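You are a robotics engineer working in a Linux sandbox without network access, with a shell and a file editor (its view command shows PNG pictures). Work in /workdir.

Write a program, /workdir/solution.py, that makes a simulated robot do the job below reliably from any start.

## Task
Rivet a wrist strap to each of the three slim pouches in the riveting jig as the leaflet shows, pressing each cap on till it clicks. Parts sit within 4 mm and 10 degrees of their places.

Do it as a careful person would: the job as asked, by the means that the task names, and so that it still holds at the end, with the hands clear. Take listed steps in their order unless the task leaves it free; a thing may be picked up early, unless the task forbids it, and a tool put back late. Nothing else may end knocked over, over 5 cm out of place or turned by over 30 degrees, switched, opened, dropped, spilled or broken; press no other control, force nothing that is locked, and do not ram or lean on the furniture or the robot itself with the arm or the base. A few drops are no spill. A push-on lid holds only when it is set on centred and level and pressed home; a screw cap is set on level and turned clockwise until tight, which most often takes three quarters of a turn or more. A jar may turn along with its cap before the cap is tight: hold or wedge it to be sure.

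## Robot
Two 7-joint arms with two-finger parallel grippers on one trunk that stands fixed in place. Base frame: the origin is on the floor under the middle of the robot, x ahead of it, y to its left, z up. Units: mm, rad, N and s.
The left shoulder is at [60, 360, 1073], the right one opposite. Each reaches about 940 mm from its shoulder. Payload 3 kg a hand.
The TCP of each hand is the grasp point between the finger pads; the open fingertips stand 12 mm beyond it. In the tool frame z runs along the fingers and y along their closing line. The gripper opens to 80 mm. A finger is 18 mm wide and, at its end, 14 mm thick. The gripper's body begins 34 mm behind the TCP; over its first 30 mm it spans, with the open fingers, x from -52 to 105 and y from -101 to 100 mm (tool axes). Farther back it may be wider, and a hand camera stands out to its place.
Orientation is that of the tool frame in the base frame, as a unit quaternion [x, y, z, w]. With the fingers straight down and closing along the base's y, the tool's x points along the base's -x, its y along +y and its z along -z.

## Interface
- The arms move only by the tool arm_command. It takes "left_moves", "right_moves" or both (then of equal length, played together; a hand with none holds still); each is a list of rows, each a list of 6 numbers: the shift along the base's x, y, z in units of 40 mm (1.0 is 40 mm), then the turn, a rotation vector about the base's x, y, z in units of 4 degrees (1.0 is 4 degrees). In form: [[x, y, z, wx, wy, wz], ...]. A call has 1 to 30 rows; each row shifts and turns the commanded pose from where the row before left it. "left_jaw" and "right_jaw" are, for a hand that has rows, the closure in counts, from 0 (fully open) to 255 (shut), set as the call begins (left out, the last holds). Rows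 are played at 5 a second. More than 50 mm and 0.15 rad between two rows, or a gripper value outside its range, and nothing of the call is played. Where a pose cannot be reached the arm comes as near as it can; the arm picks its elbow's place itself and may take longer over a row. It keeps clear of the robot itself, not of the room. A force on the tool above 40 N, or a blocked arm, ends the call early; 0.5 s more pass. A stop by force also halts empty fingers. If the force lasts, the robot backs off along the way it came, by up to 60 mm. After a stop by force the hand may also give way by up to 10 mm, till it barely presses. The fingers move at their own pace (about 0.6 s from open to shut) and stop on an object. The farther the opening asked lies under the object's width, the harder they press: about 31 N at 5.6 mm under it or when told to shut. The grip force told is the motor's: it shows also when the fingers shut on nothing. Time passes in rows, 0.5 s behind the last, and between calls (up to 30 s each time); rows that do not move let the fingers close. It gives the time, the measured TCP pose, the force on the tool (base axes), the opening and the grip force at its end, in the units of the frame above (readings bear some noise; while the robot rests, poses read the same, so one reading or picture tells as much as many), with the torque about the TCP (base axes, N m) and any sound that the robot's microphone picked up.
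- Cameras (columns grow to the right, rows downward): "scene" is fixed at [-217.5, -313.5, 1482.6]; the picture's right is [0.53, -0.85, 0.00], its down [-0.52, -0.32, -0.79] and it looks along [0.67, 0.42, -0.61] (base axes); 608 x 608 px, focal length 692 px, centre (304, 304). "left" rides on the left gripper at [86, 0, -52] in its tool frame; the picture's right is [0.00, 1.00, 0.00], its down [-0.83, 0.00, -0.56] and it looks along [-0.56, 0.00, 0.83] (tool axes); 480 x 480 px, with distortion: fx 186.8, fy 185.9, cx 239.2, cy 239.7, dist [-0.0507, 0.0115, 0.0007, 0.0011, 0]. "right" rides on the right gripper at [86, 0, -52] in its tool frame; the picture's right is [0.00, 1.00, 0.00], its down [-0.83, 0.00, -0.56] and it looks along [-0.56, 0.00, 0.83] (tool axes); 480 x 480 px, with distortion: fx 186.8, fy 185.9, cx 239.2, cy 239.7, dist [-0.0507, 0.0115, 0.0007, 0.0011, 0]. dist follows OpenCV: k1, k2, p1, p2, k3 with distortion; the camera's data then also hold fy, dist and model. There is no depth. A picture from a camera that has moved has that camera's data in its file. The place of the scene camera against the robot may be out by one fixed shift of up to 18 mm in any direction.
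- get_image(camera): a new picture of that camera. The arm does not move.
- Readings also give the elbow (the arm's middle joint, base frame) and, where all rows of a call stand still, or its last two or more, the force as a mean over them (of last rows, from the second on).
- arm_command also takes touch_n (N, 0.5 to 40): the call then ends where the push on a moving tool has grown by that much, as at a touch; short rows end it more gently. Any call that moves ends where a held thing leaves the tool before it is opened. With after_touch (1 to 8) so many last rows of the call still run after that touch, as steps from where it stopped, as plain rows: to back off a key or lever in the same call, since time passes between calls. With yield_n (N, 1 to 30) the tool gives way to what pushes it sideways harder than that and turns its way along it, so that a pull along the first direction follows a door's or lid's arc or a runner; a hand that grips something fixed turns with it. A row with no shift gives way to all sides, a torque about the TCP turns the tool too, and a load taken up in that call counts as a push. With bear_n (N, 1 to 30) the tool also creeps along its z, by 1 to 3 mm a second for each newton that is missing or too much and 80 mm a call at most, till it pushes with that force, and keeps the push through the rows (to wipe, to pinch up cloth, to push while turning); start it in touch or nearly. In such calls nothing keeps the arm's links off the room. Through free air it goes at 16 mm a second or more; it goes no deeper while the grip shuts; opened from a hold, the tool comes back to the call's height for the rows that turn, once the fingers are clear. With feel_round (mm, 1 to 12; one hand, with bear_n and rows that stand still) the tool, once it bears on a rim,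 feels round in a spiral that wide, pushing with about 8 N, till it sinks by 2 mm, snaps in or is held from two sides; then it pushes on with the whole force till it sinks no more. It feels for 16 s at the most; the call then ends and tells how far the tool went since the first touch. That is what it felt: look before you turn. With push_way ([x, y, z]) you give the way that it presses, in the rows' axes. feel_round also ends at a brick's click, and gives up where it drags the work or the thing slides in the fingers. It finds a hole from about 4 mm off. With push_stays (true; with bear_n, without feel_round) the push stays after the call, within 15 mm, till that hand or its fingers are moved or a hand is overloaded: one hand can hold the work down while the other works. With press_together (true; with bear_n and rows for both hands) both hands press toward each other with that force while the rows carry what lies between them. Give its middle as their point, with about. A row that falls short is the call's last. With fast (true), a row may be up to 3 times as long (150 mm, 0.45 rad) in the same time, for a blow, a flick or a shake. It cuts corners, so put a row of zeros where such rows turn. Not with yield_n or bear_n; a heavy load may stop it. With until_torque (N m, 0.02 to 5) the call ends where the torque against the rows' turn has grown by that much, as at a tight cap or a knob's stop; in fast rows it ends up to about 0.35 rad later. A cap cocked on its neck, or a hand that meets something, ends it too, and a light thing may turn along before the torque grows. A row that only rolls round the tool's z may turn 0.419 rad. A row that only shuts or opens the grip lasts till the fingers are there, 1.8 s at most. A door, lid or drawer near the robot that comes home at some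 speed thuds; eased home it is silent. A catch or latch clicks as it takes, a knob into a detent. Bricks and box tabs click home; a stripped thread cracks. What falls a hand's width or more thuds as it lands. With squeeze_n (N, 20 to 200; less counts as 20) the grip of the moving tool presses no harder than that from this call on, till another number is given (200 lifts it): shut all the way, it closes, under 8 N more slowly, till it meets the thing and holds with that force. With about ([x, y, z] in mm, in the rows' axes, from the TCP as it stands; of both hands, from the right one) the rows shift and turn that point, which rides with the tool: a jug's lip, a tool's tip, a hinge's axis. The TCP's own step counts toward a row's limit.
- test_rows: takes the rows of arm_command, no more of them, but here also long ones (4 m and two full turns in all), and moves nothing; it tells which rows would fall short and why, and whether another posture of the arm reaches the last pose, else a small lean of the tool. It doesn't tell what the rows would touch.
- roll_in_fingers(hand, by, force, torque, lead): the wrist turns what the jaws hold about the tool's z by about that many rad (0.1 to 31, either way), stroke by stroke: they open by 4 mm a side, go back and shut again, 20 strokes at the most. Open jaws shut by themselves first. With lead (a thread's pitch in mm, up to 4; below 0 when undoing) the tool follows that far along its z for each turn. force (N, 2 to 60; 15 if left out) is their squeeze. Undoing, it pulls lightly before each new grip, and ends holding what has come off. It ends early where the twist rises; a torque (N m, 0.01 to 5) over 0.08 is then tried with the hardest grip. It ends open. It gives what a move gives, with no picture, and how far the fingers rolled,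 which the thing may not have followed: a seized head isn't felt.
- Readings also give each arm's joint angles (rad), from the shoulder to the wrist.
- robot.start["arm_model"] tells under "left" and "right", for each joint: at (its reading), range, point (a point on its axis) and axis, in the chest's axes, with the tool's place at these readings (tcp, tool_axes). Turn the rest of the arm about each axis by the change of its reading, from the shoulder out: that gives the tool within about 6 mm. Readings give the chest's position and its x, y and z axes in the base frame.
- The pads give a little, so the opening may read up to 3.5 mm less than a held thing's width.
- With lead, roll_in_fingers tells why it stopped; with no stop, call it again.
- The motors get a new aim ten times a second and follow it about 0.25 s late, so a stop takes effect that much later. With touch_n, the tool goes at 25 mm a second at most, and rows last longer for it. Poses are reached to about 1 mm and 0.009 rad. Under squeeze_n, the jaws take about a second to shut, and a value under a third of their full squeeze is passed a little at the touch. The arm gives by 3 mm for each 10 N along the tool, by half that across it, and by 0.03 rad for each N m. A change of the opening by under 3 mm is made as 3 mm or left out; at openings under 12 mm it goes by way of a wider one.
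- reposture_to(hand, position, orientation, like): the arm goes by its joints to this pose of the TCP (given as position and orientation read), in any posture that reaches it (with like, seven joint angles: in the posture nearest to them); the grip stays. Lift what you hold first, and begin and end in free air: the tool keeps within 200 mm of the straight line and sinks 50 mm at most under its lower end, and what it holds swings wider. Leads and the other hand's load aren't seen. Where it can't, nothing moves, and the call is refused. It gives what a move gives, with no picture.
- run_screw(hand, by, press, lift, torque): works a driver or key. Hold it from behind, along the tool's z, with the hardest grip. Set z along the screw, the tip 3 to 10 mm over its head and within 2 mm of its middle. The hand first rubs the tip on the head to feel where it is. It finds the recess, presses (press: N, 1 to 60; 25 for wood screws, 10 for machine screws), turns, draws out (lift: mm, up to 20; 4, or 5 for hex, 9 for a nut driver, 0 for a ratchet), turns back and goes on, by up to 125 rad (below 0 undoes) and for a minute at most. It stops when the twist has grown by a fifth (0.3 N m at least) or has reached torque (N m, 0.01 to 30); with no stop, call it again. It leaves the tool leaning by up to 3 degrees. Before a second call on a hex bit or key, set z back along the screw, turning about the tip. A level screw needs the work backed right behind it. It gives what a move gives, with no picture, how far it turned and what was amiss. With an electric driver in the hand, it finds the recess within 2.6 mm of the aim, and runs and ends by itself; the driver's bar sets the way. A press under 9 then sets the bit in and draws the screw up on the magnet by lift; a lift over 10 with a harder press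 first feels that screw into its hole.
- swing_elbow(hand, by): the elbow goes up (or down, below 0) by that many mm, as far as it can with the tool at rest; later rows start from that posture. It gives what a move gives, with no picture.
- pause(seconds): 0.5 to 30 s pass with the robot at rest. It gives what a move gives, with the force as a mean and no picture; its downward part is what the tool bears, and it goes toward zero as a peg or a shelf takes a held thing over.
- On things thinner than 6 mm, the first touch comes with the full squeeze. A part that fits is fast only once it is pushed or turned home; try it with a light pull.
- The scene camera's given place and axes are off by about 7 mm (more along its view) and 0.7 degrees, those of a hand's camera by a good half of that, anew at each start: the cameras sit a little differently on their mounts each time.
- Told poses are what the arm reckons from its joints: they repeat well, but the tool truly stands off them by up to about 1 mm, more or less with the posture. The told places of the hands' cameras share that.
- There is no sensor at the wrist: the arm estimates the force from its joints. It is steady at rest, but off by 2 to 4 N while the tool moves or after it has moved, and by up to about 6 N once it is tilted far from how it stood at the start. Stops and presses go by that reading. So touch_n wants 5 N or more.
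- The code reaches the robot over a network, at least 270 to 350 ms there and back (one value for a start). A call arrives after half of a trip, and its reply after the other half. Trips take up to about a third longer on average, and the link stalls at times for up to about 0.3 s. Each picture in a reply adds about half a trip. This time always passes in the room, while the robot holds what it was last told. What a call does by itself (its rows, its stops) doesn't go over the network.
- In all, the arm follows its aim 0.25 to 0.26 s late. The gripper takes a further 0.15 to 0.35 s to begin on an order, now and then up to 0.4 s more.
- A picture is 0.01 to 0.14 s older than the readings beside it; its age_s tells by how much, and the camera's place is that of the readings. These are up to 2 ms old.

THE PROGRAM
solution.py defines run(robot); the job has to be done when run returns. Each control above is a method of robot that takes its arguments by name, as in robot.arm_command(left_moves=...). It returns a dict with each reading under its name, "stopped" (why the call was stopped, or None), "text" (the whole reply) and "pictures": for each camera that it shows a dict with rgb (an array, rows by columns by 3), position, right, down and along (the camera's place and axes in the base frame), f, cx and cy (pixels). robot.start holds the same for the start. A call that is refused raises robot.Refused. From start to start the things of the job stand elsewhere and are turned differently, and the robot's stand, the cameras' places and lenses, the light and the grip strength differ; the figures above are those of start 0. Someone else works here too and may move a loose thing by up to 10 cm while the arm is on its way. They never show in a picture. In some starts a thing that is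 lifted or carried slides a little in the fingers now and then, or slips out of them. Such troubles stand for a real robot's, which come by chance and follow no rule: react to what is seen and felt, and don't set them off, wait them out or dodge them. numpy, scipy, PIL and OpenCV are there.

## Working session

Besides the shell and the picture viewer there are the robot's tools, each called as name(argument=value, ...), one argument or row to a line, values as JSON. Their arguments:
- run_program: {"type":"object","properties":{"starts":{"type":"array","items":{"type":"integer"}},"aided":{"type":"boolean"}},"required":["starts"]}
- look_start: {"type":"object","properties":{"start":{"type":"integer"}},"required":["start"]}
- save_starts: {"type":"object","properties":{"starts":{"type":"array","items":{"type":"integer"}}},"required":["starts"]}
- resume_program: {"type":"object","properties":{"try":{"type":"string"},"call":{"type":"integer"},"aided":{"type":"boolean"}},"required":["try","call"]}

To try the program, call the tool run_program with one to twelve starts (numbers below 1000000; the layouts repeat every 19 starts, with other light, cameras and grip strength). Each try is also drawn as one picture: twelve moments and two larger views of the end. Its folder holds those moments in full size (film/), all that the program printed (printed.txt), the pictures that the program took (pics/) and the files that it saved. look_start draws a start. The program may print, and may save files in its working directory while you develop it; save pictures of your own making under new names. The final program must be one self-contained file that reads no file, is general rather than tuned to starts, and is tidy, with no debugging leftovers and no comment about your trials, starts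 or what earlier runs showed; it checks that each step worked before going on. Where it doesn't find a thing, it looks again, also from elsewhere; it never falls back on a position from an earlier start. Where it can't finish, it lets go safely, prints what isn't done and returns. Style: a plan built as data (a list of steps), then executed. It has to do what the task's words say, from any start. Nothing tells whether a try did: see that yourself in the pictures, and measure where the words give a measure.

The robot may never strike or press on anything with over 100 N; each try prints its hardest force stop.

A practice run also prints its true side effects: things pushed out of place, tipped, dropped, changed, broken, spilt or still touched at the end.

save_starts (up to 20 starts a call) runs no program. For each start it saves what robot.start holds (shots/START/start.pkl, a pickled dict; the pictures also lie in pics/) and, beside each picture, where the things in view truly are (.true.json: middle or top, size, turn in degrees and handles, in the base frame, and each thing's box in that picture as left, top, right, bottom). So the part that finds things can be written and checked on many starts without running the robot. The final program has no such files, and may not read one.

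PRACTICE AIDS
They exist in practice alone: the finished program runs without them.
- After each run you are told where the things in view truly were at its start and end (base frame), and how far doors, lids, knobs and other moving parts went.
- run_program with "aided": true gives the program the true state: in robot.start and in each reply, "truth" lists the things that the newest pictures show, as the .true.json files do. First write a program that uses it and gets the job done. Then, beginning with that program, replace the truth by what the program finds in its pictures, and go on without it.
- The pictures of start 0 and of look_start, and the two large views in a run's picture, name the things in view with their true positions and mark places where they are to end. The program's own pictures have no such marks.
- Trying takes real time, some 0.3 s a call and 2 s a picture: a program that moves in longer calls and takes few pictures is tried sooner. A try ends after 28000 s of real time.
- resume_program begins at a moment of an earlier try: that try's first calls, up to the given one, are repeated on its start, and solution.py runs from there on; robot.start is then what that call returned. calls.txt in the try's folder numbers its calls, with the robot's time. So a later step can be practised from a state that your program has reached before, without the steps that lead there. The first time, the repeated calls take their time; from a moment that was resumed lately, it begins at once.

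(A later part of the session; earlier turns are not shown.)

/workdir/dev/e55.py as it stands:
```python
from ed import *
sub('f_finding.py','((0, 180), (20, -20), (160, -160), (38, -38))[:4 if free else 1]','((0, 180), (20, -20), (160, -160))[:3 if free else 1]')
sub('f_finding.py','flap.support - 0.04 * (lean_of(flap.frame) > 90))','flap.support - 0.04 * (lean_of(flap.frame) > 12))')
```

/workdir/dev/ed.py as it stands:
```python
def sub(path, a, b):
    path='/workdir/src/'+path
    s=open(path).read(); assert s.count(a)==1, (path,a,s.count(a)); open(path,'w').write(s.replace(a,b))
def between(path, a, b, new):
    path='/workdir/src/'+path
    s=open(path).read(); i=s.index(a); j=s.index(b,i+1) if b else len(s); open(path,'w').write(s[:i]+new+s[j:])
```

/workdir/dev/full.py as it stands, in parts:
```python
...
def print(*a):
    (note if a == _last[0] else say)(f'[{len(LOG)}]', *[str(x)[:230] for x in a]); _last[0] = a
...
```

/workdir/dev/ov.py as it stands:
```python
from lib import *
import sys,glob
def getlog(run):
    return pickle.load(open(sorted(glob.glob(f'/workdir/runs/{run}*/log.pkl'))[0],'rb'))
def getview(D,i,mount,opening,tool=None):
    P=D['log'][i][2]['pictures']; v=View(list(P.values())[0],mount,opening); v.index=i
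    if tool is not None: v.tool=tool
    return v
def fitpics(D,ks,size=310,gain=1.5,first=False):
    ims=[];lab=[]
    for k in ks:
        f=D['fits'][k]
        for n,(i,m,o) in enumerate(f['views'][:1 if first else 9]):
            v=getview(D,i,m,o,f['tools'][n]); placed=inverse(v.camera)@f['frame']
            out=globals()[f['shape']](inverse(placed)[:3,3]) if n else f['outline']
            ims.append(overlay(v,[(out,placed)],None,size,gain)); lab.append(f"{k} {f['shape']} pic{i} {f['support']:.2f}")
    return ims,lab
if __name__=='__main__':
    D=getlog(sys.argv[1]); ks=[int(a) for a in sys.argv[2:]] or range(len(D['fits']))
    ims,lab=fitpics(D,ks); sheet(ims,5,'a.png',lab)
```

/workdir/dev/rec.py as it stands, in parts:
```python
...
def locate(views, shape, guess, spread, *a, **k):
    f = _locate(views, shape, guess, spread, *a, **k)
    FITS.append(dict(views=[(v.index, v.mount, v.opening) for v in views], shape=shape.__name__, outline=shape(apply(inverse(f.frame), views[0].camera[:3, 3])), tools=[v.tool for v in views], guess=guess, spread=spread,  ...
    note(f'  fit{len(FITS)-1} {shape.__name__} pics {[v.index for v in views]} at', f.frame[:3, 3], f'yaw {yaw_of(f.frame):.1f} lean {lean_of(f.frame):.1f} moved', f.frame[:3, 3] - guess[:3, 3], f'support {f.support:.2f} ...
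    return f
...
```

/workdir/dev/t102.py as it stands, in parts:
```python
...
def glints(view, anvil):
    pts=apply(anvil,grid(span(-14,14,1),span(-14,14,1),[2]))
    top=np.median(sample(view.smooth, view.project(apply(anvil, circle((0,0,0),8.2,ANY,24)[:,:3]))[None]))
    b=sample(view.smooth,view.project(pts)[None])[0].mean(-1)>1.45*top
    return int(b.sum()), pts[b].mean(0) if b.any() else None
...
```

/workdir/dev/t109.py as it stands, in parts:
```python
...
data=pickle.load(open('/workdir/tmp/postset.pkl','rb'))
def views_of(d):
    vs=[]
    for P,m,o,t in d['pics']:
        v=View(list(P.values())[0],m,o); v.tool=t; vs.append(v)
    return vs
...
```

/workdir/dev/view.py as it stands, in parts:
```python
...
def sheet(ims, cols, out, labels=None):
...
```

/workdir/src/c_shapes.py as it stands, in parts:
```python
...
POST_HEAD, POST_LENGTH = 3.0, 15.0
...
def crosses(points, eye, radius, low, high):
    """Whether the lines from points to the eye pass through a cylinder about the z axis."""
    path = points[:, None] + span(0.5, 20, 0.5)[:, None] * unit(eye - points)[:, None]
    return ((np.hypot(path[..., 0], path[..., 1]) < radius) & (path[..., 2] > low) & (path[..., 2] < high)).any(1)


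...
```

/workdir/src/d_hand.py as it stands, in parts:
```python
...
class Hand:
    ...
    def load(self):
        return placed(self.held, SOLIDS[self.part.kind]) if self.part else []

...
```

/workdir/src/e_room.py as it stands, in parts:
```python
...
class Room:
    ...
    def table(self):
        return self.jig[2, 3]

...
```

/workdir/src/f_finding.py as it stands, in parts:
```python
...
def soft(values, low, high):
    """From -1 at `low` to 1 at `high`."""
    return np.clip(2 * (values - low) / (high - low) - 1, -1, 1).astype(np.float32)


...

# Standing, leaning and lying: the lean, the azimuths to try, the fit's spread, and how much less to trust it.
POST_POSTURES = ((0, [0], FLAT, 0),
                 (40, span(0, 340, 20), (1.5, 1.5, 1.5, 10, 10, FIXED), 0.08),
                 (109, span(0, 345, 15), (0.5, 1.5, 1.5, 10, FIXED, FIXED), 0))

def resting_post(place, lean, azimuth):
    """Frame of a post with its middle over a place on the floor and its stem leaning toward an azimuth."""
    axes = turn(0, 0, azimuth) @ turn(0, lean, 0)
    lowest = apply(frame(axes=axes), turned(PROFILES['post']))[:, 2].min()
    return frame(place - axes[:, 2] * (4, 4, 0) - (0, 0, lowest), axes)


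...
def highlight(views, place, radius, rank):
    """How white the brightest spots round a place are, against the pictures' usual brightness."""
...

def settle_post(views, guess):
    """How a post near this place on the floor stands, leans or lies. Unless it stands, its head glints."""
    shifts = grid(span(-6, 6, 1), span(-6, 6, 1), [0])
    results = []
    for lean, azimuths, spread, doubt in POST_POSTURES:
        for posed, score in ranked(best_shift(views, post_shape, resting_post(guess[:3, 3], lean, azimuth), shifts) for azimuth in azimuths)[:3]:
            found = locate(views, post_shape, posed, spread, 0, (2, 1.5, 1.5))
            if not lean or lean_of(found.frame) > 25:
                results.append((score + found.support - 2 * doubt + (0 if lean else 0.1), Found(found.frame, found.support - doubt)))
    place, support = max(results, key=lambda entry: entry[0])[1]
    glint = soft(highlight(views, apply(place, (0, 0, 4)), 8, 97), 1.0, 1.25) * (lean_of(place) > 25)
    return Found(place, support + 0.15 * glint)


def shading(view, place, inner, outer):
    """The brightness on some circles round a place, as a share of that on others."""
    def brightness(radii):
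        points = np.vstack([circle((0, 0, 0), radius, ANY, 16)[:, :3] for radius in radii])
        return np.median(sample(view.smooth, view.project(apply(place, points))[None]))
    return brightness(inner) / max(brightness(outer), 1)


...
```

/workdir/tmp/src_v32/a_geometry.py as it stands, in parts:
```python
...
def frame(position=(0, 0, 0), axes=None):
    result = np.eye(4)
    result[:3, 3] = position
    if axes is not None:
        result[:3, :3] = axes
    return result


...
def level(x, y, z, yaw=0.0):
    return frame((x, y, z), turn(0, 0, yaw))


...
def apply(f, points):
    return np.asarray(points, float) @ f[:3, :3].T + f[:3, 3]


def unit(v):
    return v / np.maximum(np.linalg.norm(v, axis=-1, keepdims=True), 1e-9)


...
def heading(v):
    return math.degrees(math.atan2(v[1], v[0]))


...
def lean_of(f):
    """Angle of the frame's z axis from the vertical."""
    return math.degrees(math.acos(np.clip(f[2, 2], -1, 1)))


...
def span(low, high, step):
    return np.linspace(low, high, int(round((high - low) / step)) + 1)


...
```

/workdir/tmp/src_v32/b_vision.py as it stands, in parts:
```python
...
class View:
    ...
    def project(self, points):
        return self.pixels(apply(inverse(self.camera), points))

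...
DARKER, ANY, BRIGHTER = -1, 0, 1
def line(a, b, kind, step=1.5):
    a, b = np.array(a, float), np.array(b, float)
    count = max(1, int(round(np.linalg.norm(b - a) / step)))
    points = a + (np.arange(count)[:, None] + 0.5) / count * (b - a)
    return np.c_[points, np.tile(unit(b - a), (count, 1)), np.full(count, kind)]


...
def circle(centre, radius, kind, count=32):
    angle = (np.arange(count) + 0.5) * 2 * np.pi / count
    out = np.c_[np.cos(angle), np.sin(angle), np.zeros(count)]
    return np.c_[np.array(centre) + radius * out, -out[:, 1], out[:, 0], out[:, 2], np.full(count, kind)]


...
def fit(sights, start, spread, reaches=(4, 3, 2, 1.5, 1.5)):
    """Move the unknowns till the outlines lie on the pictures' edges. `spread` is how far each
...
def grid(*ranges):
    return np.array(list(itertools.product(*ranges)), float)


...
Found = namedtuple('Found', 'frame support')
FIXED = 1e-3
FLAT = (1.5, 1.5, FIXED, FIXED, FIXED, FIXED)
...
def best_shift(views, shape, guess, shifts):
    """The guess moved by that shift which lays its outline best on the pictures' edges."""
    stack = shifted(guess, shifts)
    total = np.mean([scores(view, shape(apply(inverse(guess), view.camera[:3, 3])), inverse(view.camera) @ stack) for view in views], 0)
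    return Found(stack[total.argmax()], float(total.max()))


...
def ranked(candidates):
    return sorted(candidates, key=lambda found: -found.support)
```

View /workdir/tmp/a.png

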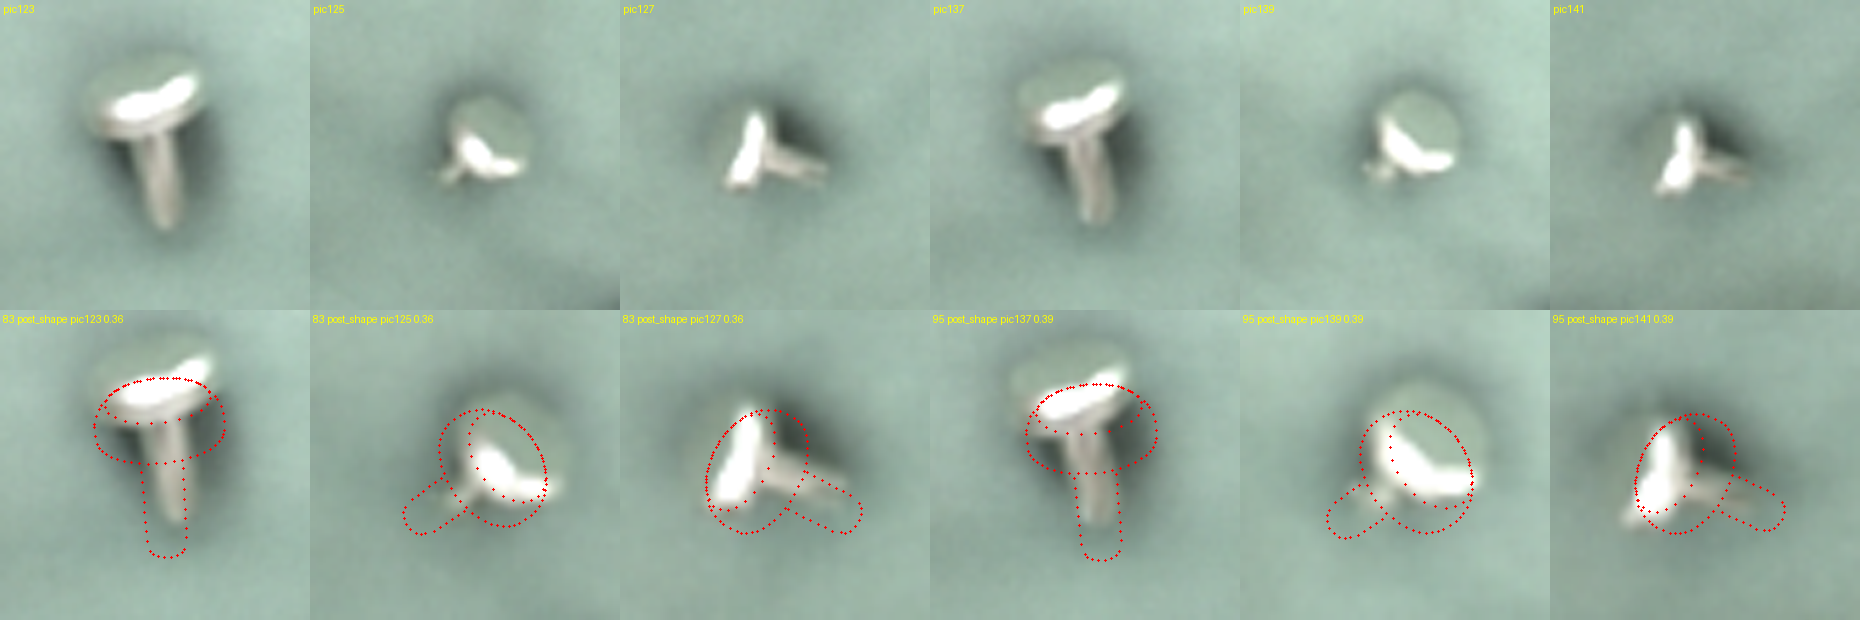

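```bash
cd /workdir && sed -n 1,269p src/b_vision.py | sed -n 75,269p; grep -n "def post_shape" -B45 -A22 src/c_shapes.py
```

```text
def sample(image, uv, method=cv2.INTER_LINEAR):
    uv = uv.astype(np.float32)
    return cv2.remap(image, uv[..., 0], uv[..., 1], method, borderMode=cv2.BORDER_REPLICATE)


# ---------------------------------------------------------------- outlines
# An outline is an array with a row for each point on a thing's edges: the
# point, the edge's direction and the kind of step in colour. Seen from the
# camera, the thing lies to the left of the direction.

DARKER, ANY, BRIGHTER = -1, 0, 1


def line(a, b, kind, step=1.5):
    a, b = np.array(a, float), np.array(b, float)
    count = max(1, int(round(np.linalg.norm(b - a) / step)))
    points = a + (np.arange(count)[:, None] + 0.5) / count * (b - a)
    return np.c_[points, np.tile(unit(b - a), (count, 1)), np.full(count, kind)]


def polyline(points, z, kind, step=1.5):
    return np.vstack([line((*a, z), (*b, z), kind, step) for a, b in zip(points, points[1:])])


def circle(centre, radius, kind, count=32):
    angle = (np.arange(count) + 0.5) * 2 * np.pi / count
    out = np.c_[np.cos(angle), np.sin(angle), np.zeros(count)]
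    return np.c_[np.array(centre) + radius * out, -out[:, 1], out[:, 0], out[:, 2], np.full(count, kind)]


def facing(outline, eye):
    """For level edges: the cosine between the way out of the thing and the way to the eye."""
    out = np.c_[outline[:, 4], -outline[:, 3], np.zeros(len(outline))]
    return (out * unit(eye - outline[:, :3])).sum(1)


def mirrored(outline):
    return np.vstack([outline, outline * (1, -1, 1, -1, 1, -1, 1)])


def finger_outline(opening):
    one = np.vstack([
        line((9, 9.45, -4.5), (9, 9.45, 7.5), DARKER, 0.8),
        line((9, 14.3, -4.5), (9, 14.3, 7.0), BRIGHTER, 1.2),
        line((9, 8.0, 9.7), (9, 2.0, 9.7), DARKER, 0.6),
        line((-7, 8.0, -6.05), (7, 8.0, -6.05), DARKER, 1.2),
        line((-9, 1.2, -5.5), (-9, 7.0, -5.5), DARKER, 0.6),
    ])
    one[:, 1] += opening / 2
    return mirrored(one)


# ---------------------------------------------------------------- fitting

Sight = namedtuple('Sight', 'view shape place past_gripper', defaults=(True,))
Sight.__doc__ = """One thing in one picture. place(x) gives the thing's frame in the camera's
for the unknowns x; shape(eye) gives its outline as seen from a point in its own frame."""
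Fit = namedtuple('Fit', 'x support')


def trace(view, outline, placed):
    """Pixels of the outline and their outward normals, for one frame or a stack of frames."""
    axes = np.swapaxes(placed[..., :3, :3], -1, -2)
    points = outline[:, :3] @ axes + placed[..., None, :3, 3]
    uv = view.pixels(points)
    along = unit(view.pixels(points + 0.2 * outline[:, 3:6] @ axes) - uv)
    return uv, np.stack([-along[..., 1], along[..., 0]], -1)


def contrast(inside, outside, kind):
    """Strength of the step between two colours, against their brightness."""
    step = inside - outside
    light = step.mean(-1)
    tint = np.linalg.norm(step - light[..., None], axis=-1)
    return np.where(kind == ANY, np.hypot(light, 1.5 * tint), light * kind)


def find_edges(view, uv, normals, kind, reach):
    """For each point the offset along its normal to the best edge, and the edge's strength."""
    offsets = span(-reach - 0.75, reach + 0.75, 0.25)
    profile = sample(view.smooth, uv[:, None] + offsets[:, None] * normals[:, None], cv2.INTER_CUBIC)
    steps = contrast(profile[:, :-4], profile[:, 4:], kind[:, None])
    offsets = offsets[2:-2]
    middle = steps[:, 1:-1]
    peaks = np.where((middle >= steps[:, :-2]) & (middle >= steps[:, 2:]), middle, 0)
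    best = (peaks * np.exp(-0.7 * (offsets[1:-1] / reach) ** 2)).argmax(1)
    rows = np.arange(len(uv))
    a, b, c = (steps[rows, best + k] for k in range(3))
    fine = np.clip(0.5 * (a - c) / np.minimum(a - 2 * b + c, -1e-6), -1, 1)
    strength = np.maximum(peaks[rows, best], 0) / (profile.mean((1, 2)) + 20)
    return offsets[best + 1] + 0.25 * fine, strength


def fit(sights, start, spread, reaches=(4, 3, 2, 1.5, 1.5)):
    """Move the unknowns till the outlines lie on the pictures' edges. `spread` is how far each
    may be off its start. Also gives for each sight the share of its outline that met an edge."""
    start, spread = np.array(start, float), np.array(spread, float)
    x = start.copy()
    support = []
    for reach in reaches:
        found = []
        for sight in sights:
            placed = sight.place(x)
            outline = sight.shape(inverse(placed)[:3, 3])
            uv, normals = trace(sight.view, outline, placed)
            keep = sight.view.shows(uv, sight.past_gripper)
            if keep.sum() < 6:
                found.append(None)
                continue
            outline, uv, normals = outline[keep], uv[keep], normals[keep]
            offset, strength = find_edges(sight.view, uv, normals, outline[:, 6], reach)
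            found.append((outline[:, :3], uv + offset[:, None] * normals, normals, np.clip(strength / 0.05, 0, 1) ** 2,
                          max(keep.sum(), 0.35 * len(keep))))
        live = [(sight, f) for sight, f in zip(sights, found) if f]
        if not live:
            return Fit(x, [0.0] * len(sights))

        def misses(values):
            return [((s.view.pixels(apply(s.place(values), f[0])) - f[1]) * f[2]).sum(1) for s, f in live]

        miss = np.concatenate(misses(x))
        slope = np.stack([np.concatenate(misses(x + 0.02 * e)) - miss for e in np.eye(len(x))], 1) / 0.02
        trust = np.concatenate([f[3] for _, f in live])
        change = np.zeros(len(x))
        for scale in (reach / 2, reach / 3, reach / 4, reach / 4):
            weight = trust / (1 + ((miss + slope @ change) / scale) ** 2) / 0.5 ** 2
            change = -np.linalg.solve(slope.T @ (weight[:, None] * slope) + np.diag(spread ** -2),
                                      slope.T @ (weight * miss) + (x - start) / spread ** 2)
        x = x + change
        shares = iter(float(f[3] @ (np.abs(m) < 0.7) / f[4]) for m, (_, f) in zip(misses(x), live))
        support = [next(shares) if f else 0.0 for f in found]
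    return Fit(x, support)


def scores(view, outline, placed, past_gripper=True):
    """How well the outline lies on edges, from 0 to 1, for each of a stack of frames."""
    result = []
    for first in range(0, len(placed), 2000):
        uv, normals = trace(view, outline, placed[first:first + 2000])
        inside, outside = sample(view.blurred, uv - BLUR * normals), sample(view.blurred, uv + BLUR * normals)
        step = contrast(inside, outside, outline[:, 6]) / ((inside + outside).mean(-1) / 2 + 20)
        seen = view.shows(uv, past_gripper)
        result.append((np.tanh(step / 0.12) * seen).sum(1) / np.maximum(seen.sum(1), 0.5 * len(outline)))
    return np.concatenate(result)


def shifted(base, shifts):
    """A stack of frames: `base` moved by each shift along the outer axes."""
    stack = np.tile(base, (len(shifts), 1, 1))
    stack[:, :3, 3] += shifts
    return stack


def grid(*ranges):
    return np.array(list(itertools.product(*ranges)), float)


def locate_fingers(view):
    """The camera's frame in the tool's, from the fingers in one picture."""
    outline = finger_outline(view.opening)
    shifts = grid(span(-9.1, 9.1, 0.7), span(-9.1, 9.1, 0.7), span(-13, 19, 1.0))
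    placed = shifted(inverse(NOMINAL_MOUNT), -shifts)
    shift = shifts[scores(view, outline, placed, past_gripper=False).argmax()]
    sight = Sight(view, lambda eye: outline, lambda x: inverse(NOMINAL_MOUNT @ nudge(x)), False)
    return fit([sight], (*shift, 0, 0, 0), (3, 3, 3, 0.3, 0.3, 0.3), (2.5, 2, 1.5, 1.5))


Found = namedtuple('Found', 'frame support')
FIXED = 1e-3
FLAT = (1.5, 1.5, FIXED, FIXED, FIXED, FIXED)
FLAT_TURNING = (1.5, 1.5, FIXED, FIXED, FIXED, 3)


def best_shift(views, shape, guess, shifts):
    """The guess moved by that shift which lays its outline best on the pictures' edges."""
    stack = shifted(guess, shifts)
    total = np.mean([scores(view, shape(apply(inverse(guess), view.camera[:3, 3])), inverse(view.camera) @ stack) for view in views], 0)
    return Found(stack[total.argmax()], float(total.max()))


def locate(views, shape, guess, spread, search=0.0, reaches=(3, 2, 1.5, 1.5)):
    """A thing's frame from its outline, starting at a guess that may be `search` off sideways.
    `spread` says how freely it shifts along and turns about its own axes."""
    if search:
        steps = span(-search, search, 0.75)
        guess = best_shift(views, shape, guess, grid(steps, steps, [0])).frame
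    sights = [Sight(view, shape, lambda x, seen=inverse(view.camera) @ guess: seen @ nudge(x)) for view in views]
    result = fit(sights, np.zeros(6), spread, reaches)
    return Found(guess @ nudge(result.x), float(np.mean(result.support)))


def ranked(candidates):
    return sorted(candidates, key=lambda found: -found.support)
46-
47-
48-def stem_shape(eye, low=POST_HEAD + 1):
49-    toward = unit(np.array([eye[0], eye[1], 0.0]))
50-    side = 2.0 * np.array([-toward[1], toward[0], 0.0])
51-    top, bottom = np.array([0, 0, POST_LENGTH - 1.0]), np.array([0, 0, low])
52-    tip = circle((0, 0, POST_LENGTH - 0.5), 1.75, ANY, 16)
53-    if math.hypot(eye[0], eye[1]) < 0.3 * abs(eye[2]):
54-        return tip
55-    tip = tip[tip[:, :3] @ toward * eye[2] < 0]
56-    return np.vstack([line(side + bottom, side + top, ANY, 1.0), line(top - side, bottom - side, ANY, 1.0), tip])
57-
58-
59-def crosses(points, eye, radius, low, high):
60-    """Whether the lines from points to the eye pass through a cylinder about the z axis."""
61-    path = points[:, None] + span(0.5, 20, 0.5)[:, None] * unit(eye - points)[:, None]
62-    return ((np.hypot(path[..., 0], path[..., 1]) < radius) & (path[..., 2] > low) & (path[..., 2] < high)).any(1)
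63-
64-
65-def turned(profile):
66-    """Points on a turned part with this profile of radii and heights."""
67-    angle = np.radians(span(0, 352.5, 7.5))
68-    return np.vstack([np.c_[radius * np.cos(angle), radius * np.sin(angle), np.full(len(angle), z)] for radius, z in profile])
69-
70-
71-def silhouette(profile, eye):
72-    """The outline of a convex turned part."""
73-    body, ahead = turned(profile), unit(-eye)
74-    right = unit(np.cross(ahead, (0.001, 0.002, 1)))
75-    rays = body - eye
76-    flat = np.c_[rays @ right, rays @ np.cross(right, ahead)] / (rays @ ahead)[:, None]
77-    rim = body[cv2.convexHull(flat.astype(np.float32), returnPoints=False).ravel()]
78-    steps = np.roll(rim, -1, 0) - rim
79-    return np.c_[rim + steps / 2, unit(steps), np.full(len(rim), ANY)]
80-
81-
82-def head_shape(eye):
83-    """A post's head: its upper edge from above, else its silhouette and the flat under it."""
84-    rise = unit(eye)[2]
85-    head = circle((0, 0, POST_HEAD), 6.0, ANY, 36) if rise > 0.45 else silhouette(HEAD_PROFILE, eye)
86-    if rise < -0.3:
87-        head = np.vstack([head, circle((0, 0, 0), HEAD_PROFILE[0][0], ANY, 24)])
88-    return head[~crosses(head[:, :3], eye, 2.7, POST_HEAD, POST_LENGTH + 0.5)]
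89-
90-
91:def post_shape(eye):
92-    stem = stem_shape(eye)
93-    return np.vstack([head_shape(eye), stem[~crosses(stem[:, :3], eye, 6.3, 0, POST_HEAD)]])
94-
95-
96-def board_shape(eye):
97-    x, y, z = BOARD
98-    edges = polyline([(-x, -y), (x, -y), (x, y), (-x, y), (-x, -y)], z, ANY, 5)
99-    return skirted(edges, eye, z)
100-
101-
102-def underside_shape(eye):
103-    """The cap's flat underside with the hole in it."""
104-    return np.vstack([circle((0, 0, 0), radius, kind, 24) * (1, -1, 1, 1, -1, 1, 1) for radius, kind in ((6.4, ANY), (2.2, DARKER))])
105-
106-
107-def toppled_cap_shape(eye):
108-    outline = silhouette(CAP_PROFILE, eye)
109-    return np.vstack([outline, underside_shape(eye)]) if unit(eye)[2] < -0.3 else outline
110-
111-
112-def cap_shape(eye):
113-    """From above, only the dome stands out against what lies behind it."""
```

```bash
cd /workdir/dev && cat t108.py; sed -n 1,45p ../src/c_shapes.py; sed -n 20,74p ../src/b_vision.py
```

```text
from ex import *
import os
from multiprocessing import Pool
def collect(run):
    out=[]
    try:
        D=getlog(run)
    except Exception as e: return out
    if not D['log'][0][2].get('truth'): return out
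    for e in exams(run,'post'):
        t=e['truth']; g=e['guess']
        near=t is not None and apart(t['centre'],g)<16
        R=[r for r in D['rooms'] if r['call']<=e['call']][-1]
        out.append(dict(run=run,call=e['call'],pics=[(D['log'][v.index][2]['pictures'],v.mount,v.opening,v.tool) for v in e['views']],guess=g,sup=e['sup'],lean=e['lean'],truth=t if near else None,room=R))
    return out
if __name__=='__main__':
    runs=[os.path.basename(p)+'/../'+os.path.basename(p) for p in sorted(glob.glob('/workdir/runs/03[2347]_*'))+sorted(glob.glob('/workdir/runs/02[78]_*'))]
    with Pool(4) as P: data=sum(P.map(collect,runs),[])
    pickle.dump(data,open('/workdir/tmp/postset.pkl','wb'))
    import collections
    print(len(data),collections.Counter(None if d['truth'] is None else int(d['truth']['tilt']//20*20) for d in data))
    print([d['truth'] for d in data if d['truth'] and d['truth']['tilt']>60][0])


# ---------------------------------------------------------------- the things
# Each has its own frame, with z up from its underside. The pouch and the tab
# have their origin at the hole; x points away from the robot when they lie in
# the jig.

TABLE_ABOUT = 740.0
LOW_THINGS_TOP = 34.0
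TABLE_TOP = ((-220.0, 235.0), (-480.0, 720.0))
BOARD = (95.0, 85.0, 9.0)
BOARD_ROWS, TAB_X, TAB_Z, CAP_X, CAP_Z = (50.0, 0.0, -50.0), -33.5, 21.0, 62.3, 19.0
PLATE = (105.0, 150.0, 10.0)
ANVIL_X, ANVIL_YS, ANVIL_TOP, CUP_FLOOR = -45.8, (-95.0, 0.0, 95.0), 19.6, 16.8
POST_HEAD, POST_LENGTH = 3.0, 15.0
FLAP_LOW, FLAP_TOP = 9.5, 12.5
POUCH_LOW, POUCH_HIGH = (-12.6, -16.8, 0.0), (138.2, 38.7, 22.0)
POUCH_MIDDLE = (62.8, 10.95)
TAB_THICK, TAB_RING, TAB_STUD = 3.5, -24.7, -44.2
CAP_RESTING, CAP_TOP = 28.0, 7.3
CAP_PROFILE = ((6.4, 0.0), (6.4, 4.8), (5.7, 6.0), (4.2, 6.8), (2.2, 7.2), (0.5, CAP_TOP))
HEAD_PROFILE = ((4.8, 0.0), (5.6, 0.8), (6.0, 1.8), (6.0, POST_HEAD))
PROFILES = {'post': (*HEAD_PROFILE, (2.0, POST_LENGTH)), 'cap': CAP_PROFILE}


def skirted(outline, eye, drop):
    """The outline of a slab: where a side faces the eye, its lower edge bounds the slab."""
    outline = outline.copy()
    outline[facing(outline, eye) > 0, 2] -= drop
    return outline


def jig_shape(eye):
    x, y, z = PLATE
    edges = polyline([(x, y), (-x, y), (-x, -y), (x, -y)], z, ANY, 6)
    parts = [edges[facing(edges, eye) < 0.3]]
    for y in ANVIL_YS:
        parts += [circle((ANVIL_X, y, ANVIL_TOP - 0.5), 10.1, BRIGHTER, 16),
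                  circle((ANVIL_X, y, ANVIL_TOP), 6.35, DARKER, 24),
                  line((-82.85, y - 10, 23.3), (-82.85, y + 10, 23.3), ANY, 2.5)]
    return np.vstack(parts)


def anvil_shape(eye):
    return np.vstack([circle((0, 0, -0.5), 10.1, BRIGHTER, 16), circle((0, 0, 0), 6.35, DARKER, 32)])
        self.opening = opening
        self.focal = np.array([picture['f'], picture.get('fy', picture['f'])], float)
        self.centre = np.array([picture['cx'], picture['cy']], float)
        self.dist = [float(d) for d in picture.get('dist', np.zeros(5))]
        self.rgb = np.asarray(picture['rgb'], np.float32)
        self.smooth, self.blurred = (cv2.GaussianBlur(self.rgb, (0, 0), blur) for blur in (0.7, BLUR))
        self.hidden = self.gripper_mask()

    @property
    def camera(self):
        return self.tool @ self.mount

    def pixels(self, points):
        """Where points in the camera's frame show."""
        depth = np.maximum(points[..., 2], 1.0)
        x, y = np.clip(points[..., 0] / depth, -3, 3), np.clip(points[..., 1] / depth, -3, 3)
        k1, k2, p1, p2, k3 = self.dist
        r = x * x + y * y
        gain = 1 + r * (k1 + r * (k2 + r * k3))
        bent = np.stack([x * gain + 2 * p1 * x * y + p2 * (r + 2 * x * x),
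                         y * gain + 2 * p2 * x * y + p1 * (r + 2 * y * y)], -1)
        return bent * self.focal + self.centre

    def project(self, points):
        return self.pixels(apply(inverse(self.camera), points))

    def cover(self, hulls):
        """Mask of the pixels that these convex things take up."""
        mask = np.zeros(self.rgb.shape[:2], np.uint8)
        for hull in hulls:
            seen = apply(inverse(self.camera), hull)
            if (np.hypot(seen[:, 0], seen[:, 1]) < 2.5 * seen[:, 2]).all():
                cv2.fillConvexPoly(mask, cv2.convexHull(np.round(self.pixels(seen) * 8).astype(np.int32)), 1, shift=3)
        return cv2.dilate(mask, np.ones((3, 3), np.uint8))

    def gripper_mask(self):
        mask = self.cover(apply(self.tool, (np.array(hull) + (0, self.opening / 2, 0)) * (1, side, 1))
                          for hull in FINGER_HULLS for side in (1, -1))
        mask[int(self.project(apply(self.tool, HAND_BODY))[1]) - 7:] = 1
        return mask

    def without(self, solid):
        """The same view with the boxes of a solid left out of it."""
        view = copy.copy(self)
        view.hidden = self.hidden | self.cover(apply(middle, corners(-half, half)) for middle, half in solid)
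        return view

    def shows(self, uv, past_gripper=True):
        rows, columns = self.hidden.shape
        inside = (uv[..., 0] > 3) & (uv[..., 0] < columns - 4) & (uv[..., 1] > 3) & (uv[..., 1] < rows - 4)
        if not past_gripper:
            return inside
        u = np.clip(np.round(uv[..., 0]), 0, columns - 1).astype(int)
        v = np.clip(np.round(uv[..., 1]), 0, rows - 1).astype(int)
        return inside & (self.hidden[v, u] == 0)
```

```bash
cd /workdir/dev && sed -i "s/03\[2347\]_/03[23478]_/" t108.py && nproc && time python t108.py && cat ex.py | head -40 && cat > t111.py <<'E'
from t109 import *
L=[d for d in data if d['truth'] and d['truth']['tilt']>70]
ims=[];lab=[]
seen=set()
for d in L:
    key=(d['run'].split('/')[0],tuple(np.round(np.array(d['truth']['centre'])/3)))
    if key in seen: continue
    seen.add(key)
    v=views_of(d)[0]
    uv=v.project(np.array([d['truth']['centre']]))[0]; x,y=int(uv[0]),int(uv[1])
    g=130/np.median(v.rgb)
    crop=np.clip(v.rgb[max(0,y-24):y+24,max(0,x-24):x+24]*g,0,255).astype(np.uint8)
    ims.append(cv2.resize(crop,(150,150),interpolation=cv2.INTER_CUBIC)); lab.append(f"{key[0][1:]} {d['call']}")
print(len(L),len(ims))
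sheet(ims[:72],12,'a.png',lab[:72])
E
python t111.py
```

```text
2
283 Counter({None: 140, 0: 73, 100: 65, 20: 3, 40: 2})
{'name': 'rivet post', 'centre': [519.0, -103.0, 744.0], 'size': [12.0, 12.0, 15.0], 'yaw': -49.0, 'tilt': 109, 'foot_top_z': [735.0, 753.0]}
from ov import *
import re
def exams(run,kind,a=0,b=9999):
    d=sorted(glob.glob(f'/workdir/runs/{run}*'))[0]; D=getlog(run); last=None
    for l in open(d+'/notes.txt'):
        m=re.match(r'  fit(\d+) ',l)
        if m: last=int(m[1])
        m=re.match(r'examined '+kind+r' \[(.*?)\] -> \[(.*?)\] (\S+) (\S+) (\S+)',l)
        if m and last is not None:
            f=D['fits'][last]; i=f['views'][-1][0]; last=None
            if not a<=i<=b: continue
            views=[getview(D,j,mt,o,t) for (j,mt,o),t in zip(f['views'],f['tools'])]
            g=np.array(m[1].split(),float)
            ts=[t for j,_,_ in f['views'] for t in D['log'][j][2].get('truth') or [] if kind in t['name'] and 'size' in t]
            t=min(ts,key=lambda t:apart(t['centre'],g),default=None)
            yield dict(D=D,call=i,views=views,guess=g,yaw=float(m[3]),lean=float(m[4]),sup=float(m[5]),truth=t)
65 55
real	0m14.879s
user	0m10.618s
sys	0m7.945s
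```

View /workdir/tmp/a.png

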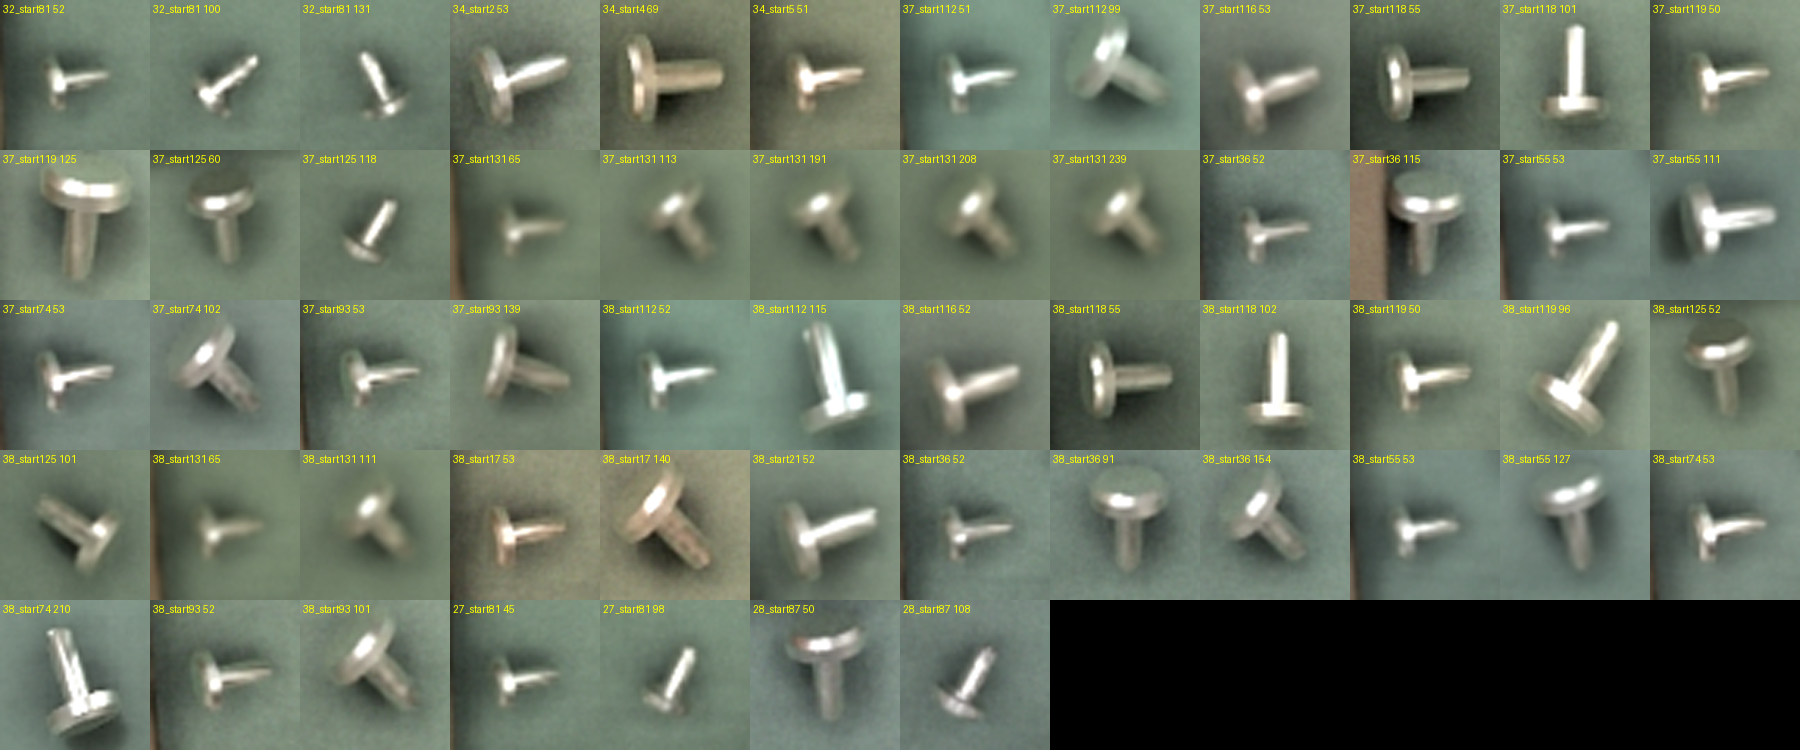

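```bash
cd /workdir/dev && cat > t112.py <<'E'
from t109 import *
import sys
from multiprocessing import Pool
Z0,R0,Z1,KEEP,TIP,RS=[float(a) for a in sys.argv[1:7]] if len(sys.argv)>6 else (0.5,5.3,3.0,1.5,15,2.0)
def lying_post_shape(eye):
    toward=unit(np.array([eye[0],eye[1],0.0])); side=RS*np.array([-toward[1],toward[0],0.0])
    low,high=np.array([0,0,POST_HEAD+1]),np.array([0,0,TIP])
    path=[low+side,high+side,high-side,low-side]
    stem=np.vstack([line(a,b,BRIGHTER,1.0) for a,b in zip(path,path[1:])])
    wall=np.vstack([circle((0,0,Z0),R0,BRIGHTER,36),circle((0,0,Z1),6.0,BRIGHTER,36)*(1,1,1,-1,-1,-1,1)])
    return np.vstack([wall[wall[:,:3]@toward>KEEP],stem[~crosses(stem[:,:3],eye,6.3,0,POST_HEAD)]])
def lying(views,guess,shape):
    shifts=grid(span(-6,6,1),span(-6,6,1),[0]); res=[]
    lean,azimuths,spread,doubt=POST_POSTURES[2]
    for posed,score in ranked(best_shift(views,shape,resting_post(guess[:3,3],lean,a),shifts) for a in azimuths)[:3]:
        f=locate(views,shape,posed,spread,0,(2,1.5,1.5)); res.append((score+f.support,score,f))
    return max(res,key=lambda e:e[0])
def one(d):
    vs=views_of(d); t=d['truth']; out=[]
    for shape in (post_shape,lying_post_shape):
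        k,s,f=lying(vs,level(*d['guess']),shape)
        e=apply(f.frame,(0,0,7.5))-t['centre'] if t else np.zeros(3)
        ax=unit(f.frame[:2,2])
        out.append((s,f.support,e[:2]@ax,e[0]*ax[1]-e[1]*ax[0],e[2],heading(ax)))
    return out
if __name__=='__main__':
    with Pool(2) as P: R=np.array(P.map(one,data))
    cls=np.array(['none' if d['truth'] is None else 'up' if d['truth']['tilt']<15 else 'lying' if d['truth']['tilt']>70 else 'lean' for d in data])
    pickle.dump((R,cls),open('/workdir/tmp/r112.pkl','wb'))
    np.set_printoptions(precision=2,suppress=True,linewidth=200)
    for k in (0,1):
        print('shape',k)
        for c in ('lying','up','none'):
            r=R[cls==c,k]; print(' ',c,len(r),'score',np.percentile(r[:,0],[0,5,50,95,100]),'sup',np.percentile(r[:,1],[0,5,50,95,100]))
        r=R[cls=='lying',k]
        for j,n in ((2,'along'),(3,'across'),(4,'z')): print('   ',n,np.percentile(r[:,j],[0,5,25,50,75,95,100]))
    print(np.sort(np.abs((R[cls=='lying',0,5]-R[cls=='lying',1,5]+180)%360-180))[-12:])
E
time python t112.py
```

```text
shape 0
  lying 65 score [0.56 0.59 0.76 0.84 0.88] sup [0.37 0.41 0.6  0.78 0.84]
  up 73 score [0.46 0.48 0.55 0.66 0.81] sup [0.4  0.42 0.48 0.55 0.6 ]
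  none 140 score [0.07 0.16 0.48 0.72 0.83] sup [0.01 0.08 0.31 0.53 0.61]
    along [-0.82 -0.72 -0.36  0.17  0.59  2.81  3.89]
    across [-1.49 -1.21 -0.69 -0.14  0.34  1.01  1.71]
    z [-0.79 -0.61 -0.19  0.25  0.44  0.83  1.22]
shape 1
  lying 65 score [0.23 0.61 0.75 0.84 0.87] sup [0.24 0.46 0.6  0.69 0.76]
  up 73 score [0.15 0.19 0.25 0.34 0.47] sup [0.17 0.2  0.26 0.36 0.42]
  none 140 score [0.02 0.05 0.16 0.33 0.42] sup [0.01 0.03 0.2  0.34 0.42]
    along [-1.82 -1.53 -0.76 -0.35  0.23  0.9   1.19]
    across [-1.32 -1.18 -0.73  0.07  0.44  1.1   1.71]
    z [-0.8  -0.69 -0.02  0.2   0.43  0.83  1.21]
[  3.44   3.48   3.54   3.69   3.85   3.9    4.03   4.06   4.07   5.64   6.34 174.84]
real	1m33.615s
user	2m16.420s
sys	0m3.054s
```

```bash
cd /workdir/dev && python - <<'E'
from t109 import *
R,cls=pickle.load(open('/workdir/tmp/r112.pkl','rb'))
np.set_printoptions(precision=2,suppress=True,linewidth=200)
m=R[:,1,:2].mean(1)
for c,order in (('lying',1),('none',-1),('up',-1),('lean',1)):
    idx=[i for i in np.argsort(order*m) if cls[i]==c][:7]
    for i in idx:
        d=data[i]; print(c,d['run'].split('/')[0],d['call'],len(d['pics']),R[i,0,:5],R[i,1,:5], (np.array(d['truth']['centre'])-d['guess']).round(1) if d['truth'] else '')
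E
```

```text
lying 038_start55 127 3 [ 0.56  0.37  2.78  1.07 -0.63] [ 0.23  0.24 -1.13 -0.55  0.13] [-4.6  7.3  3.9]
lying 037_start131 113 3 [ 0.58  0.42  3.89 -1.49 -0.19] [ 0.6   0.46 -0.5  -1.19  0.23] [0.1 0.8 3.7]
lying 037_start119 125 3 [ 0.65  0.71 -0.25 -0.32  0.44] [ 0.6   0.46 -1.53 -0.3   0.8 ] [-0.1  1.8  3.5]
lying 037_start55 152 3 [ 0.79  0.48  0.81 -1.22  0.13] [ 0.67  0.42  0.97 -1.32  0.42] [-0.4  1.3  3.8]
lying 037_start131 127 3 [ 0.57  0.46  0.46 -1.15  0.49] [ 0.65  0.47 -0.71 -1.16  0.38] [ 1.4 -0.8  3.7]
lying 037_start74 102 3 [ 0.62  0.55 -0.44  0.4   0.12] [ 0.63  0.52 -0.76  0.56 -0.45] [0.5 1.8 4. ]
lying 037_start131 191 3 [ 0.6   0.41  3.27 -1.29  0.51] [ 0.63  0.52 -0.89 -0.93  0.09] [1.2 3.9 3.7]
none 032_start92 736 3 [0.66 0.42 0.   0.   0.  ] [ 0.41  0.42  0.   -0.    0.  ] 
none 032_start92 800 3 [0.66 0.49 0.   0.   0.  ] [ 0.4   0.39  0.   -0.    0.  ] 
none 034_start2 167 3 [0.8  0.51 0.   0.   0.  ] [ 0.42  0.35  0.   -0.    0.  ] 
none 032_start92 757 1 [0.83 0.43 0.   0.   0.  ] [0.41 0.33 0.   0.   0.  ] 
none 032_start92 818 3 [0.64 0.49 0.   0.   0.  ] [0.34 0.37 0.   0.   0.  ] 
none 034_start2 121 3 [0.74 0.43 0.   0.   0.  ] [0.42 0.27 0.   0.   0.  ] 
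none 032_start92 755 3 [0.63 0.5  0.   0.   0.  ] [0.33 0.33 0.   0.   0.  ] 
up 032_start86 119 1 [  0.81   0.58  12.22   1.   -11.06] [  0.47   0.42 -10.01   0.96 -11.45] [-7.6 -1.1 15.6]
up 028_start90 52 2 [ 0.62  0.45  2.02 -1.22 -1.62] [ 0.4   0.38  3.2  -1.03 -2.9 ] [2.2 1.6 6.9]
up 032_start86 68 1 [  0.75   0.57  13.58   2.05 -11.02] [  0.38   0.36   6.58   8.21 -11.08] [-4.2  2.6 15.4]
up 037_start125 137 3 [ 0.65  0.6   3.41  0.65 -3.12] [ 0.38  0.36 -4.71 -3.61 -2.79] [ 3.6 -4.8  7. ]
up 034_start0 54 3 [ 0.66  0.53  1.55 -0.19 -2.35] [ 0.28  0.37  1.91  1.46 -2.44] [1.9 0.6 6.8]
up 037_start131 53 3 [ 0.62  0.48  2.2   0.74 -2.86] [ 0.31  0.34  4.63 -0.22 -1.77] [ 0.9 -0.2  6.7]
up 032_start76 53 3 [ 0.65  0.51  3.37  0.29 -2.18] [ 0.3   0.34  3.11 -1.69 -3.06] [-0.3  0.5  6.7]
lean 028_start91 52 3 [ 0.68  0.39  9.66  2.91 -5.19] [ 0.29  0.28  4.12  1.66 -4.03] [-2.7  0.9  8.7]
lean 032_start91 51 3 [ 0.66  0.45  1.06 -4.06 -5.06] [ 0.32  0.28  9.43 -1.3  -4.7 ] [-2.9  1.   8.9]
lean 034_start10 89 3 [ 0.69  0.52  1.79  1.2  -2.96] [ 0.4   0.31  2.59  2.53 -3.62] [1.6 0.1 8. ]
lean 034_start4 104 3 [ 0.71  0.45  2.55 -0.53 -2.16] [ 0.41  0.35  3.92 -4.38 -3.18] [-1.3 -0.7  8.1]
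lean 034_start4 92 3 [ 0.67  0.48  3.06 -1.18 -3.56] [ 0.43  0.42  3.63 -4.6  -3.42] [ 0.5 -0.5  8.1]
```

```bash
cd /workdir/dev && python - <<'E'
from ed import *
sub('c_shapes.py', '''def board_shape(eye):''', '''def lying_post_shape(eye):
    """The stem and the wall of the head, which shine; the head's faces mirror the table."""
    toward = unit(np.array([eye[0], eye[1], 0.0]))
    side = 2.0 * np.array([-toward[1], toward[0], 0.0])
    path = [sign * side + (0, 0, z) for sign, z in ((1, POST_HEAD + 1), (1, POST_LENGTH), (-1, POST_LENGTH), (-1, POST_HEAD + 1))]
    stem = np.vstack([line(a, b, BRIGHTER, 1.0) for a, b in zip(path, path[1:])])
    wall = np.vstack([circle((0, 0, 0.5), 5.3, BRIGHTER, 36), circle((0, 0, POST_HEAD), 6.0, BRIGHTER, 36) * (1, 1, 1, -1, -1, -1, 1)])
    return np.vstack([wall[wall[:, :3] @ toward > 1.5], stem[~crosses(stem[:, :3], eye, 6.3, 0, POST_HEAD)]])


def board_shape(eye):''')
between('f_finding.py', '# Standing, leaning and lying', 'def resting_post', '')
between('f_finding.py', 'def settle_post', 'def shading', '''def posed_posts(views, guess, shape, lean, spread, reach):
    """The best fits of a post with this lean within reach of a place on the floor, each with its outline's score."""
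    shifts = grid(span(-reach, reach, 1), span(-reach, reach, 1), [0])
    starts = ranked(best_shift(views, shape, resting_post(guess[:3, 3], lean, azimuth), shifts) for azimuth in span(0, 345 * (lean > 0), 15))
    return [(*locate(views, shape, start, spread, 0, (2, 1.5, 1.5)), score) for start, score in starts[:3]]


def settle_post(views, guess):
    """How a post near this place on the floor lies, or else stands or leans. If it leans, its head glints."""
    fits = posed_posts(views, guess, lying_post_shape, 109, (0.5, 1.5, 1.5, 10, FIXED, FIXED), 9)
    lying = ranked(Found(place, (support + score) / 2 + 0.03) for place, support, score in fits)[0]
    if lying.support > 0.5:
        return lying
    fits = posed_posts(views, guess, post_shape, 0, FLAT, 6)
    fits += [fit for fit in posed_posts(views, guess, post_shape, 40, (1.5, 1.5, 1.5, 10, 10, FIXED), 6) if lean_of(fit[0]) > 25]
    place, support, _ = max(fits, key=lambda fit: fit[1] + fit[2] - 0.22 * (lean_of(fit[0]) > 25))
    glint = soft(highlight(views, apply(place, (0, 0, 4)), 8, 97), 1.0, 1.25)
    return Found(place, support + (0.15 * glint - 0.08) * (lean_of(place) > 25))


''')
E
sed -i 's/fits += \[fit for fit in posed_posts(views, guess, post_shape, 40, (1.5, 1.5, 1.5, 10, 10, FIXED), 6) if lean_of(fit\[0\]) > 25\]/fits += [posed for posed in posed_posts(views, guess, post_shape, 40, (1.5, 1.5, 1.5, 10, 10, FIXED), 6) if lean_of(posed[0]) > 25]/; s/key=lambda fit: fit\[1\] + fit\[2\] - 0.22 \* (lean_of(fit\[0\]) > 25)/key=lambda posed: posed[1] + posed[2] - 0.22 * (lean_of(posed[0]) > 25)/' ../src/f_finding.py
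grep -n "def span" -A4 ../src/a_geometry.py; ./mk.sh dev/full.py; time python t109.py; grep -n "def locate" -A22 rec.py
```

```text
76:def span(low, high, step):
77-    return np.linspace(low, high, int(round((high - low) / step)) + 1)
78-
79-
80-def corners(low, high):
2166 solution.py
lean 034_start4 92 3 0.55 0 0.9 [1.49 1.74 1.67] [-45.  -0.  21.]
lean 034_start4 104 3 0.6 0 0.9 [1.39 1.77 1.64] [-45.  -0.  21.]
lying 037_start119 125 3 0.56 109 1.8 [1.93 1.8  1.45] [ -17. -215.    5.]
lying 037_start131 113 3 0.56 109 1.3 [1.41 1.4  1.18] [-104. -200.    5.]
lying 037_start55 152 3 0.58 109 1.7 [2.21 1.95 1.87] [  15. -184.    5.]
lying 037_start131 127 3 0.59 109 1.4 [1.4  1.25 1.17] [-104. -200.    5.]
lying 038_start116 52 3 0.73 109 2.0 [1.78 1.64 1.41] [ -23. -229.    6.]
none 037_start36 109 3 0.45 0 -1 [0.99 0.85 0.81] [-46. -95.  21.]
none 037_start55 116 2 0.45 0 -1 [0.61 0.77] [ 94. 153.   4.]
none 034_start5 153 2 0.46 0 -1 [0.41 0.38] [163. 361.  26.]
none 037_start93 125 3 0.46 0 -1 [0.9  0.7  0.71] [-46. -95.  21.]
none 038_start55 146 2 0.46 0 -1 [0.57 0.75] [ 99. 152.   4.]
none 032_start92 800 3 0.48 0 -1 [2.25 2.2  1.32] [ -48. -258.   13.]
none 032_start92 216 1 0.49 34 -1 [0.88] [108. -79.  17.]
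none 034_start2 167 3 0.5 0 -1 [0.96 1.26 0.93] [ 75. 338.   4.]
none 037_start118 127 2 0.52 0 -1 [0.59 0.92] [ 98. 155.   4.]
up 034_start10 106 3 0.55 0 1.2 [0.87 0.86 0.92] [-149.   10.    4.]
up 038_start131 59 3 0.56 0 1.2 [0.99 0.94 1.07] [  40. -437.    4.]
up 032_start108 50 3 0.57 0 1.0 [1.03 1.02 1.02] [-170.  -19.    4.]
up 032_start86 119 1 0.57 109 22.7 [1.07] [ 162. -327.    5.]
up 034_start10 52 3 0.58 0 1.6 [0.8  1.05 0.95] [-151. -392.    4.]
up 038_start131 127 3 0.58 0 0.9 [1.05 1.08 0.98] [ -87. -188.    4.]
up 034_start2 222 3 0.59 0 1.4 [1.01 1.18 1.33] [-156.   11.    4.]
up 032_start86 68 1 0.65 0 13.3 [0.88] [ 156. -326.    4.]
up 038_start116 132 3 0.78 0 2.0 [1.08 1.02 0.99] [ -33. -211.    4.]
39:def locate(views, shape, guess, spread, *a, **k):
40-    f = _locate(views, shape, guess, spread, *a, **k)
41-    FITS.append(dict(views=[(v.index, v.mount, v.opening) for v in views], shape=shape.__name__, outline=shape(apply(inverse(f.frame), views[0].camera[:3, 3])), tools=[v.tool for v in views], guess=guess, spread=spread, a=a, k=k, frame=f.frame, support=f.support))
42-    note(f'  fit{len(FITS)-1} {shape.__name__} pics {[v.index for v in views]} at', f.frame[:3, 3], f'yaw {yaw_of(f.frame):.1f} lean {lean_of(f.frame):.1f} moved', f.frame[:3, 3] - guess[:3, 3], f'support {f.support:.2f}')
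43-    return f
44-def dev_run(robot, body):
45-    rec = Recorder(robot)
46-    try:
47-        body(rec)
48-    except Abort as a:
49-        say('ABORT', a)
50-    except Exception:
51-        say(traceback.format_exc())
52-    finally:
53-        pickle.dump(dict(log=LOG, fits=FITS, rooms=ROOMS), open('log.pkl', 'wb'))
real	2m33.384s
user	2m21.572s
sys	0m1.010s
```

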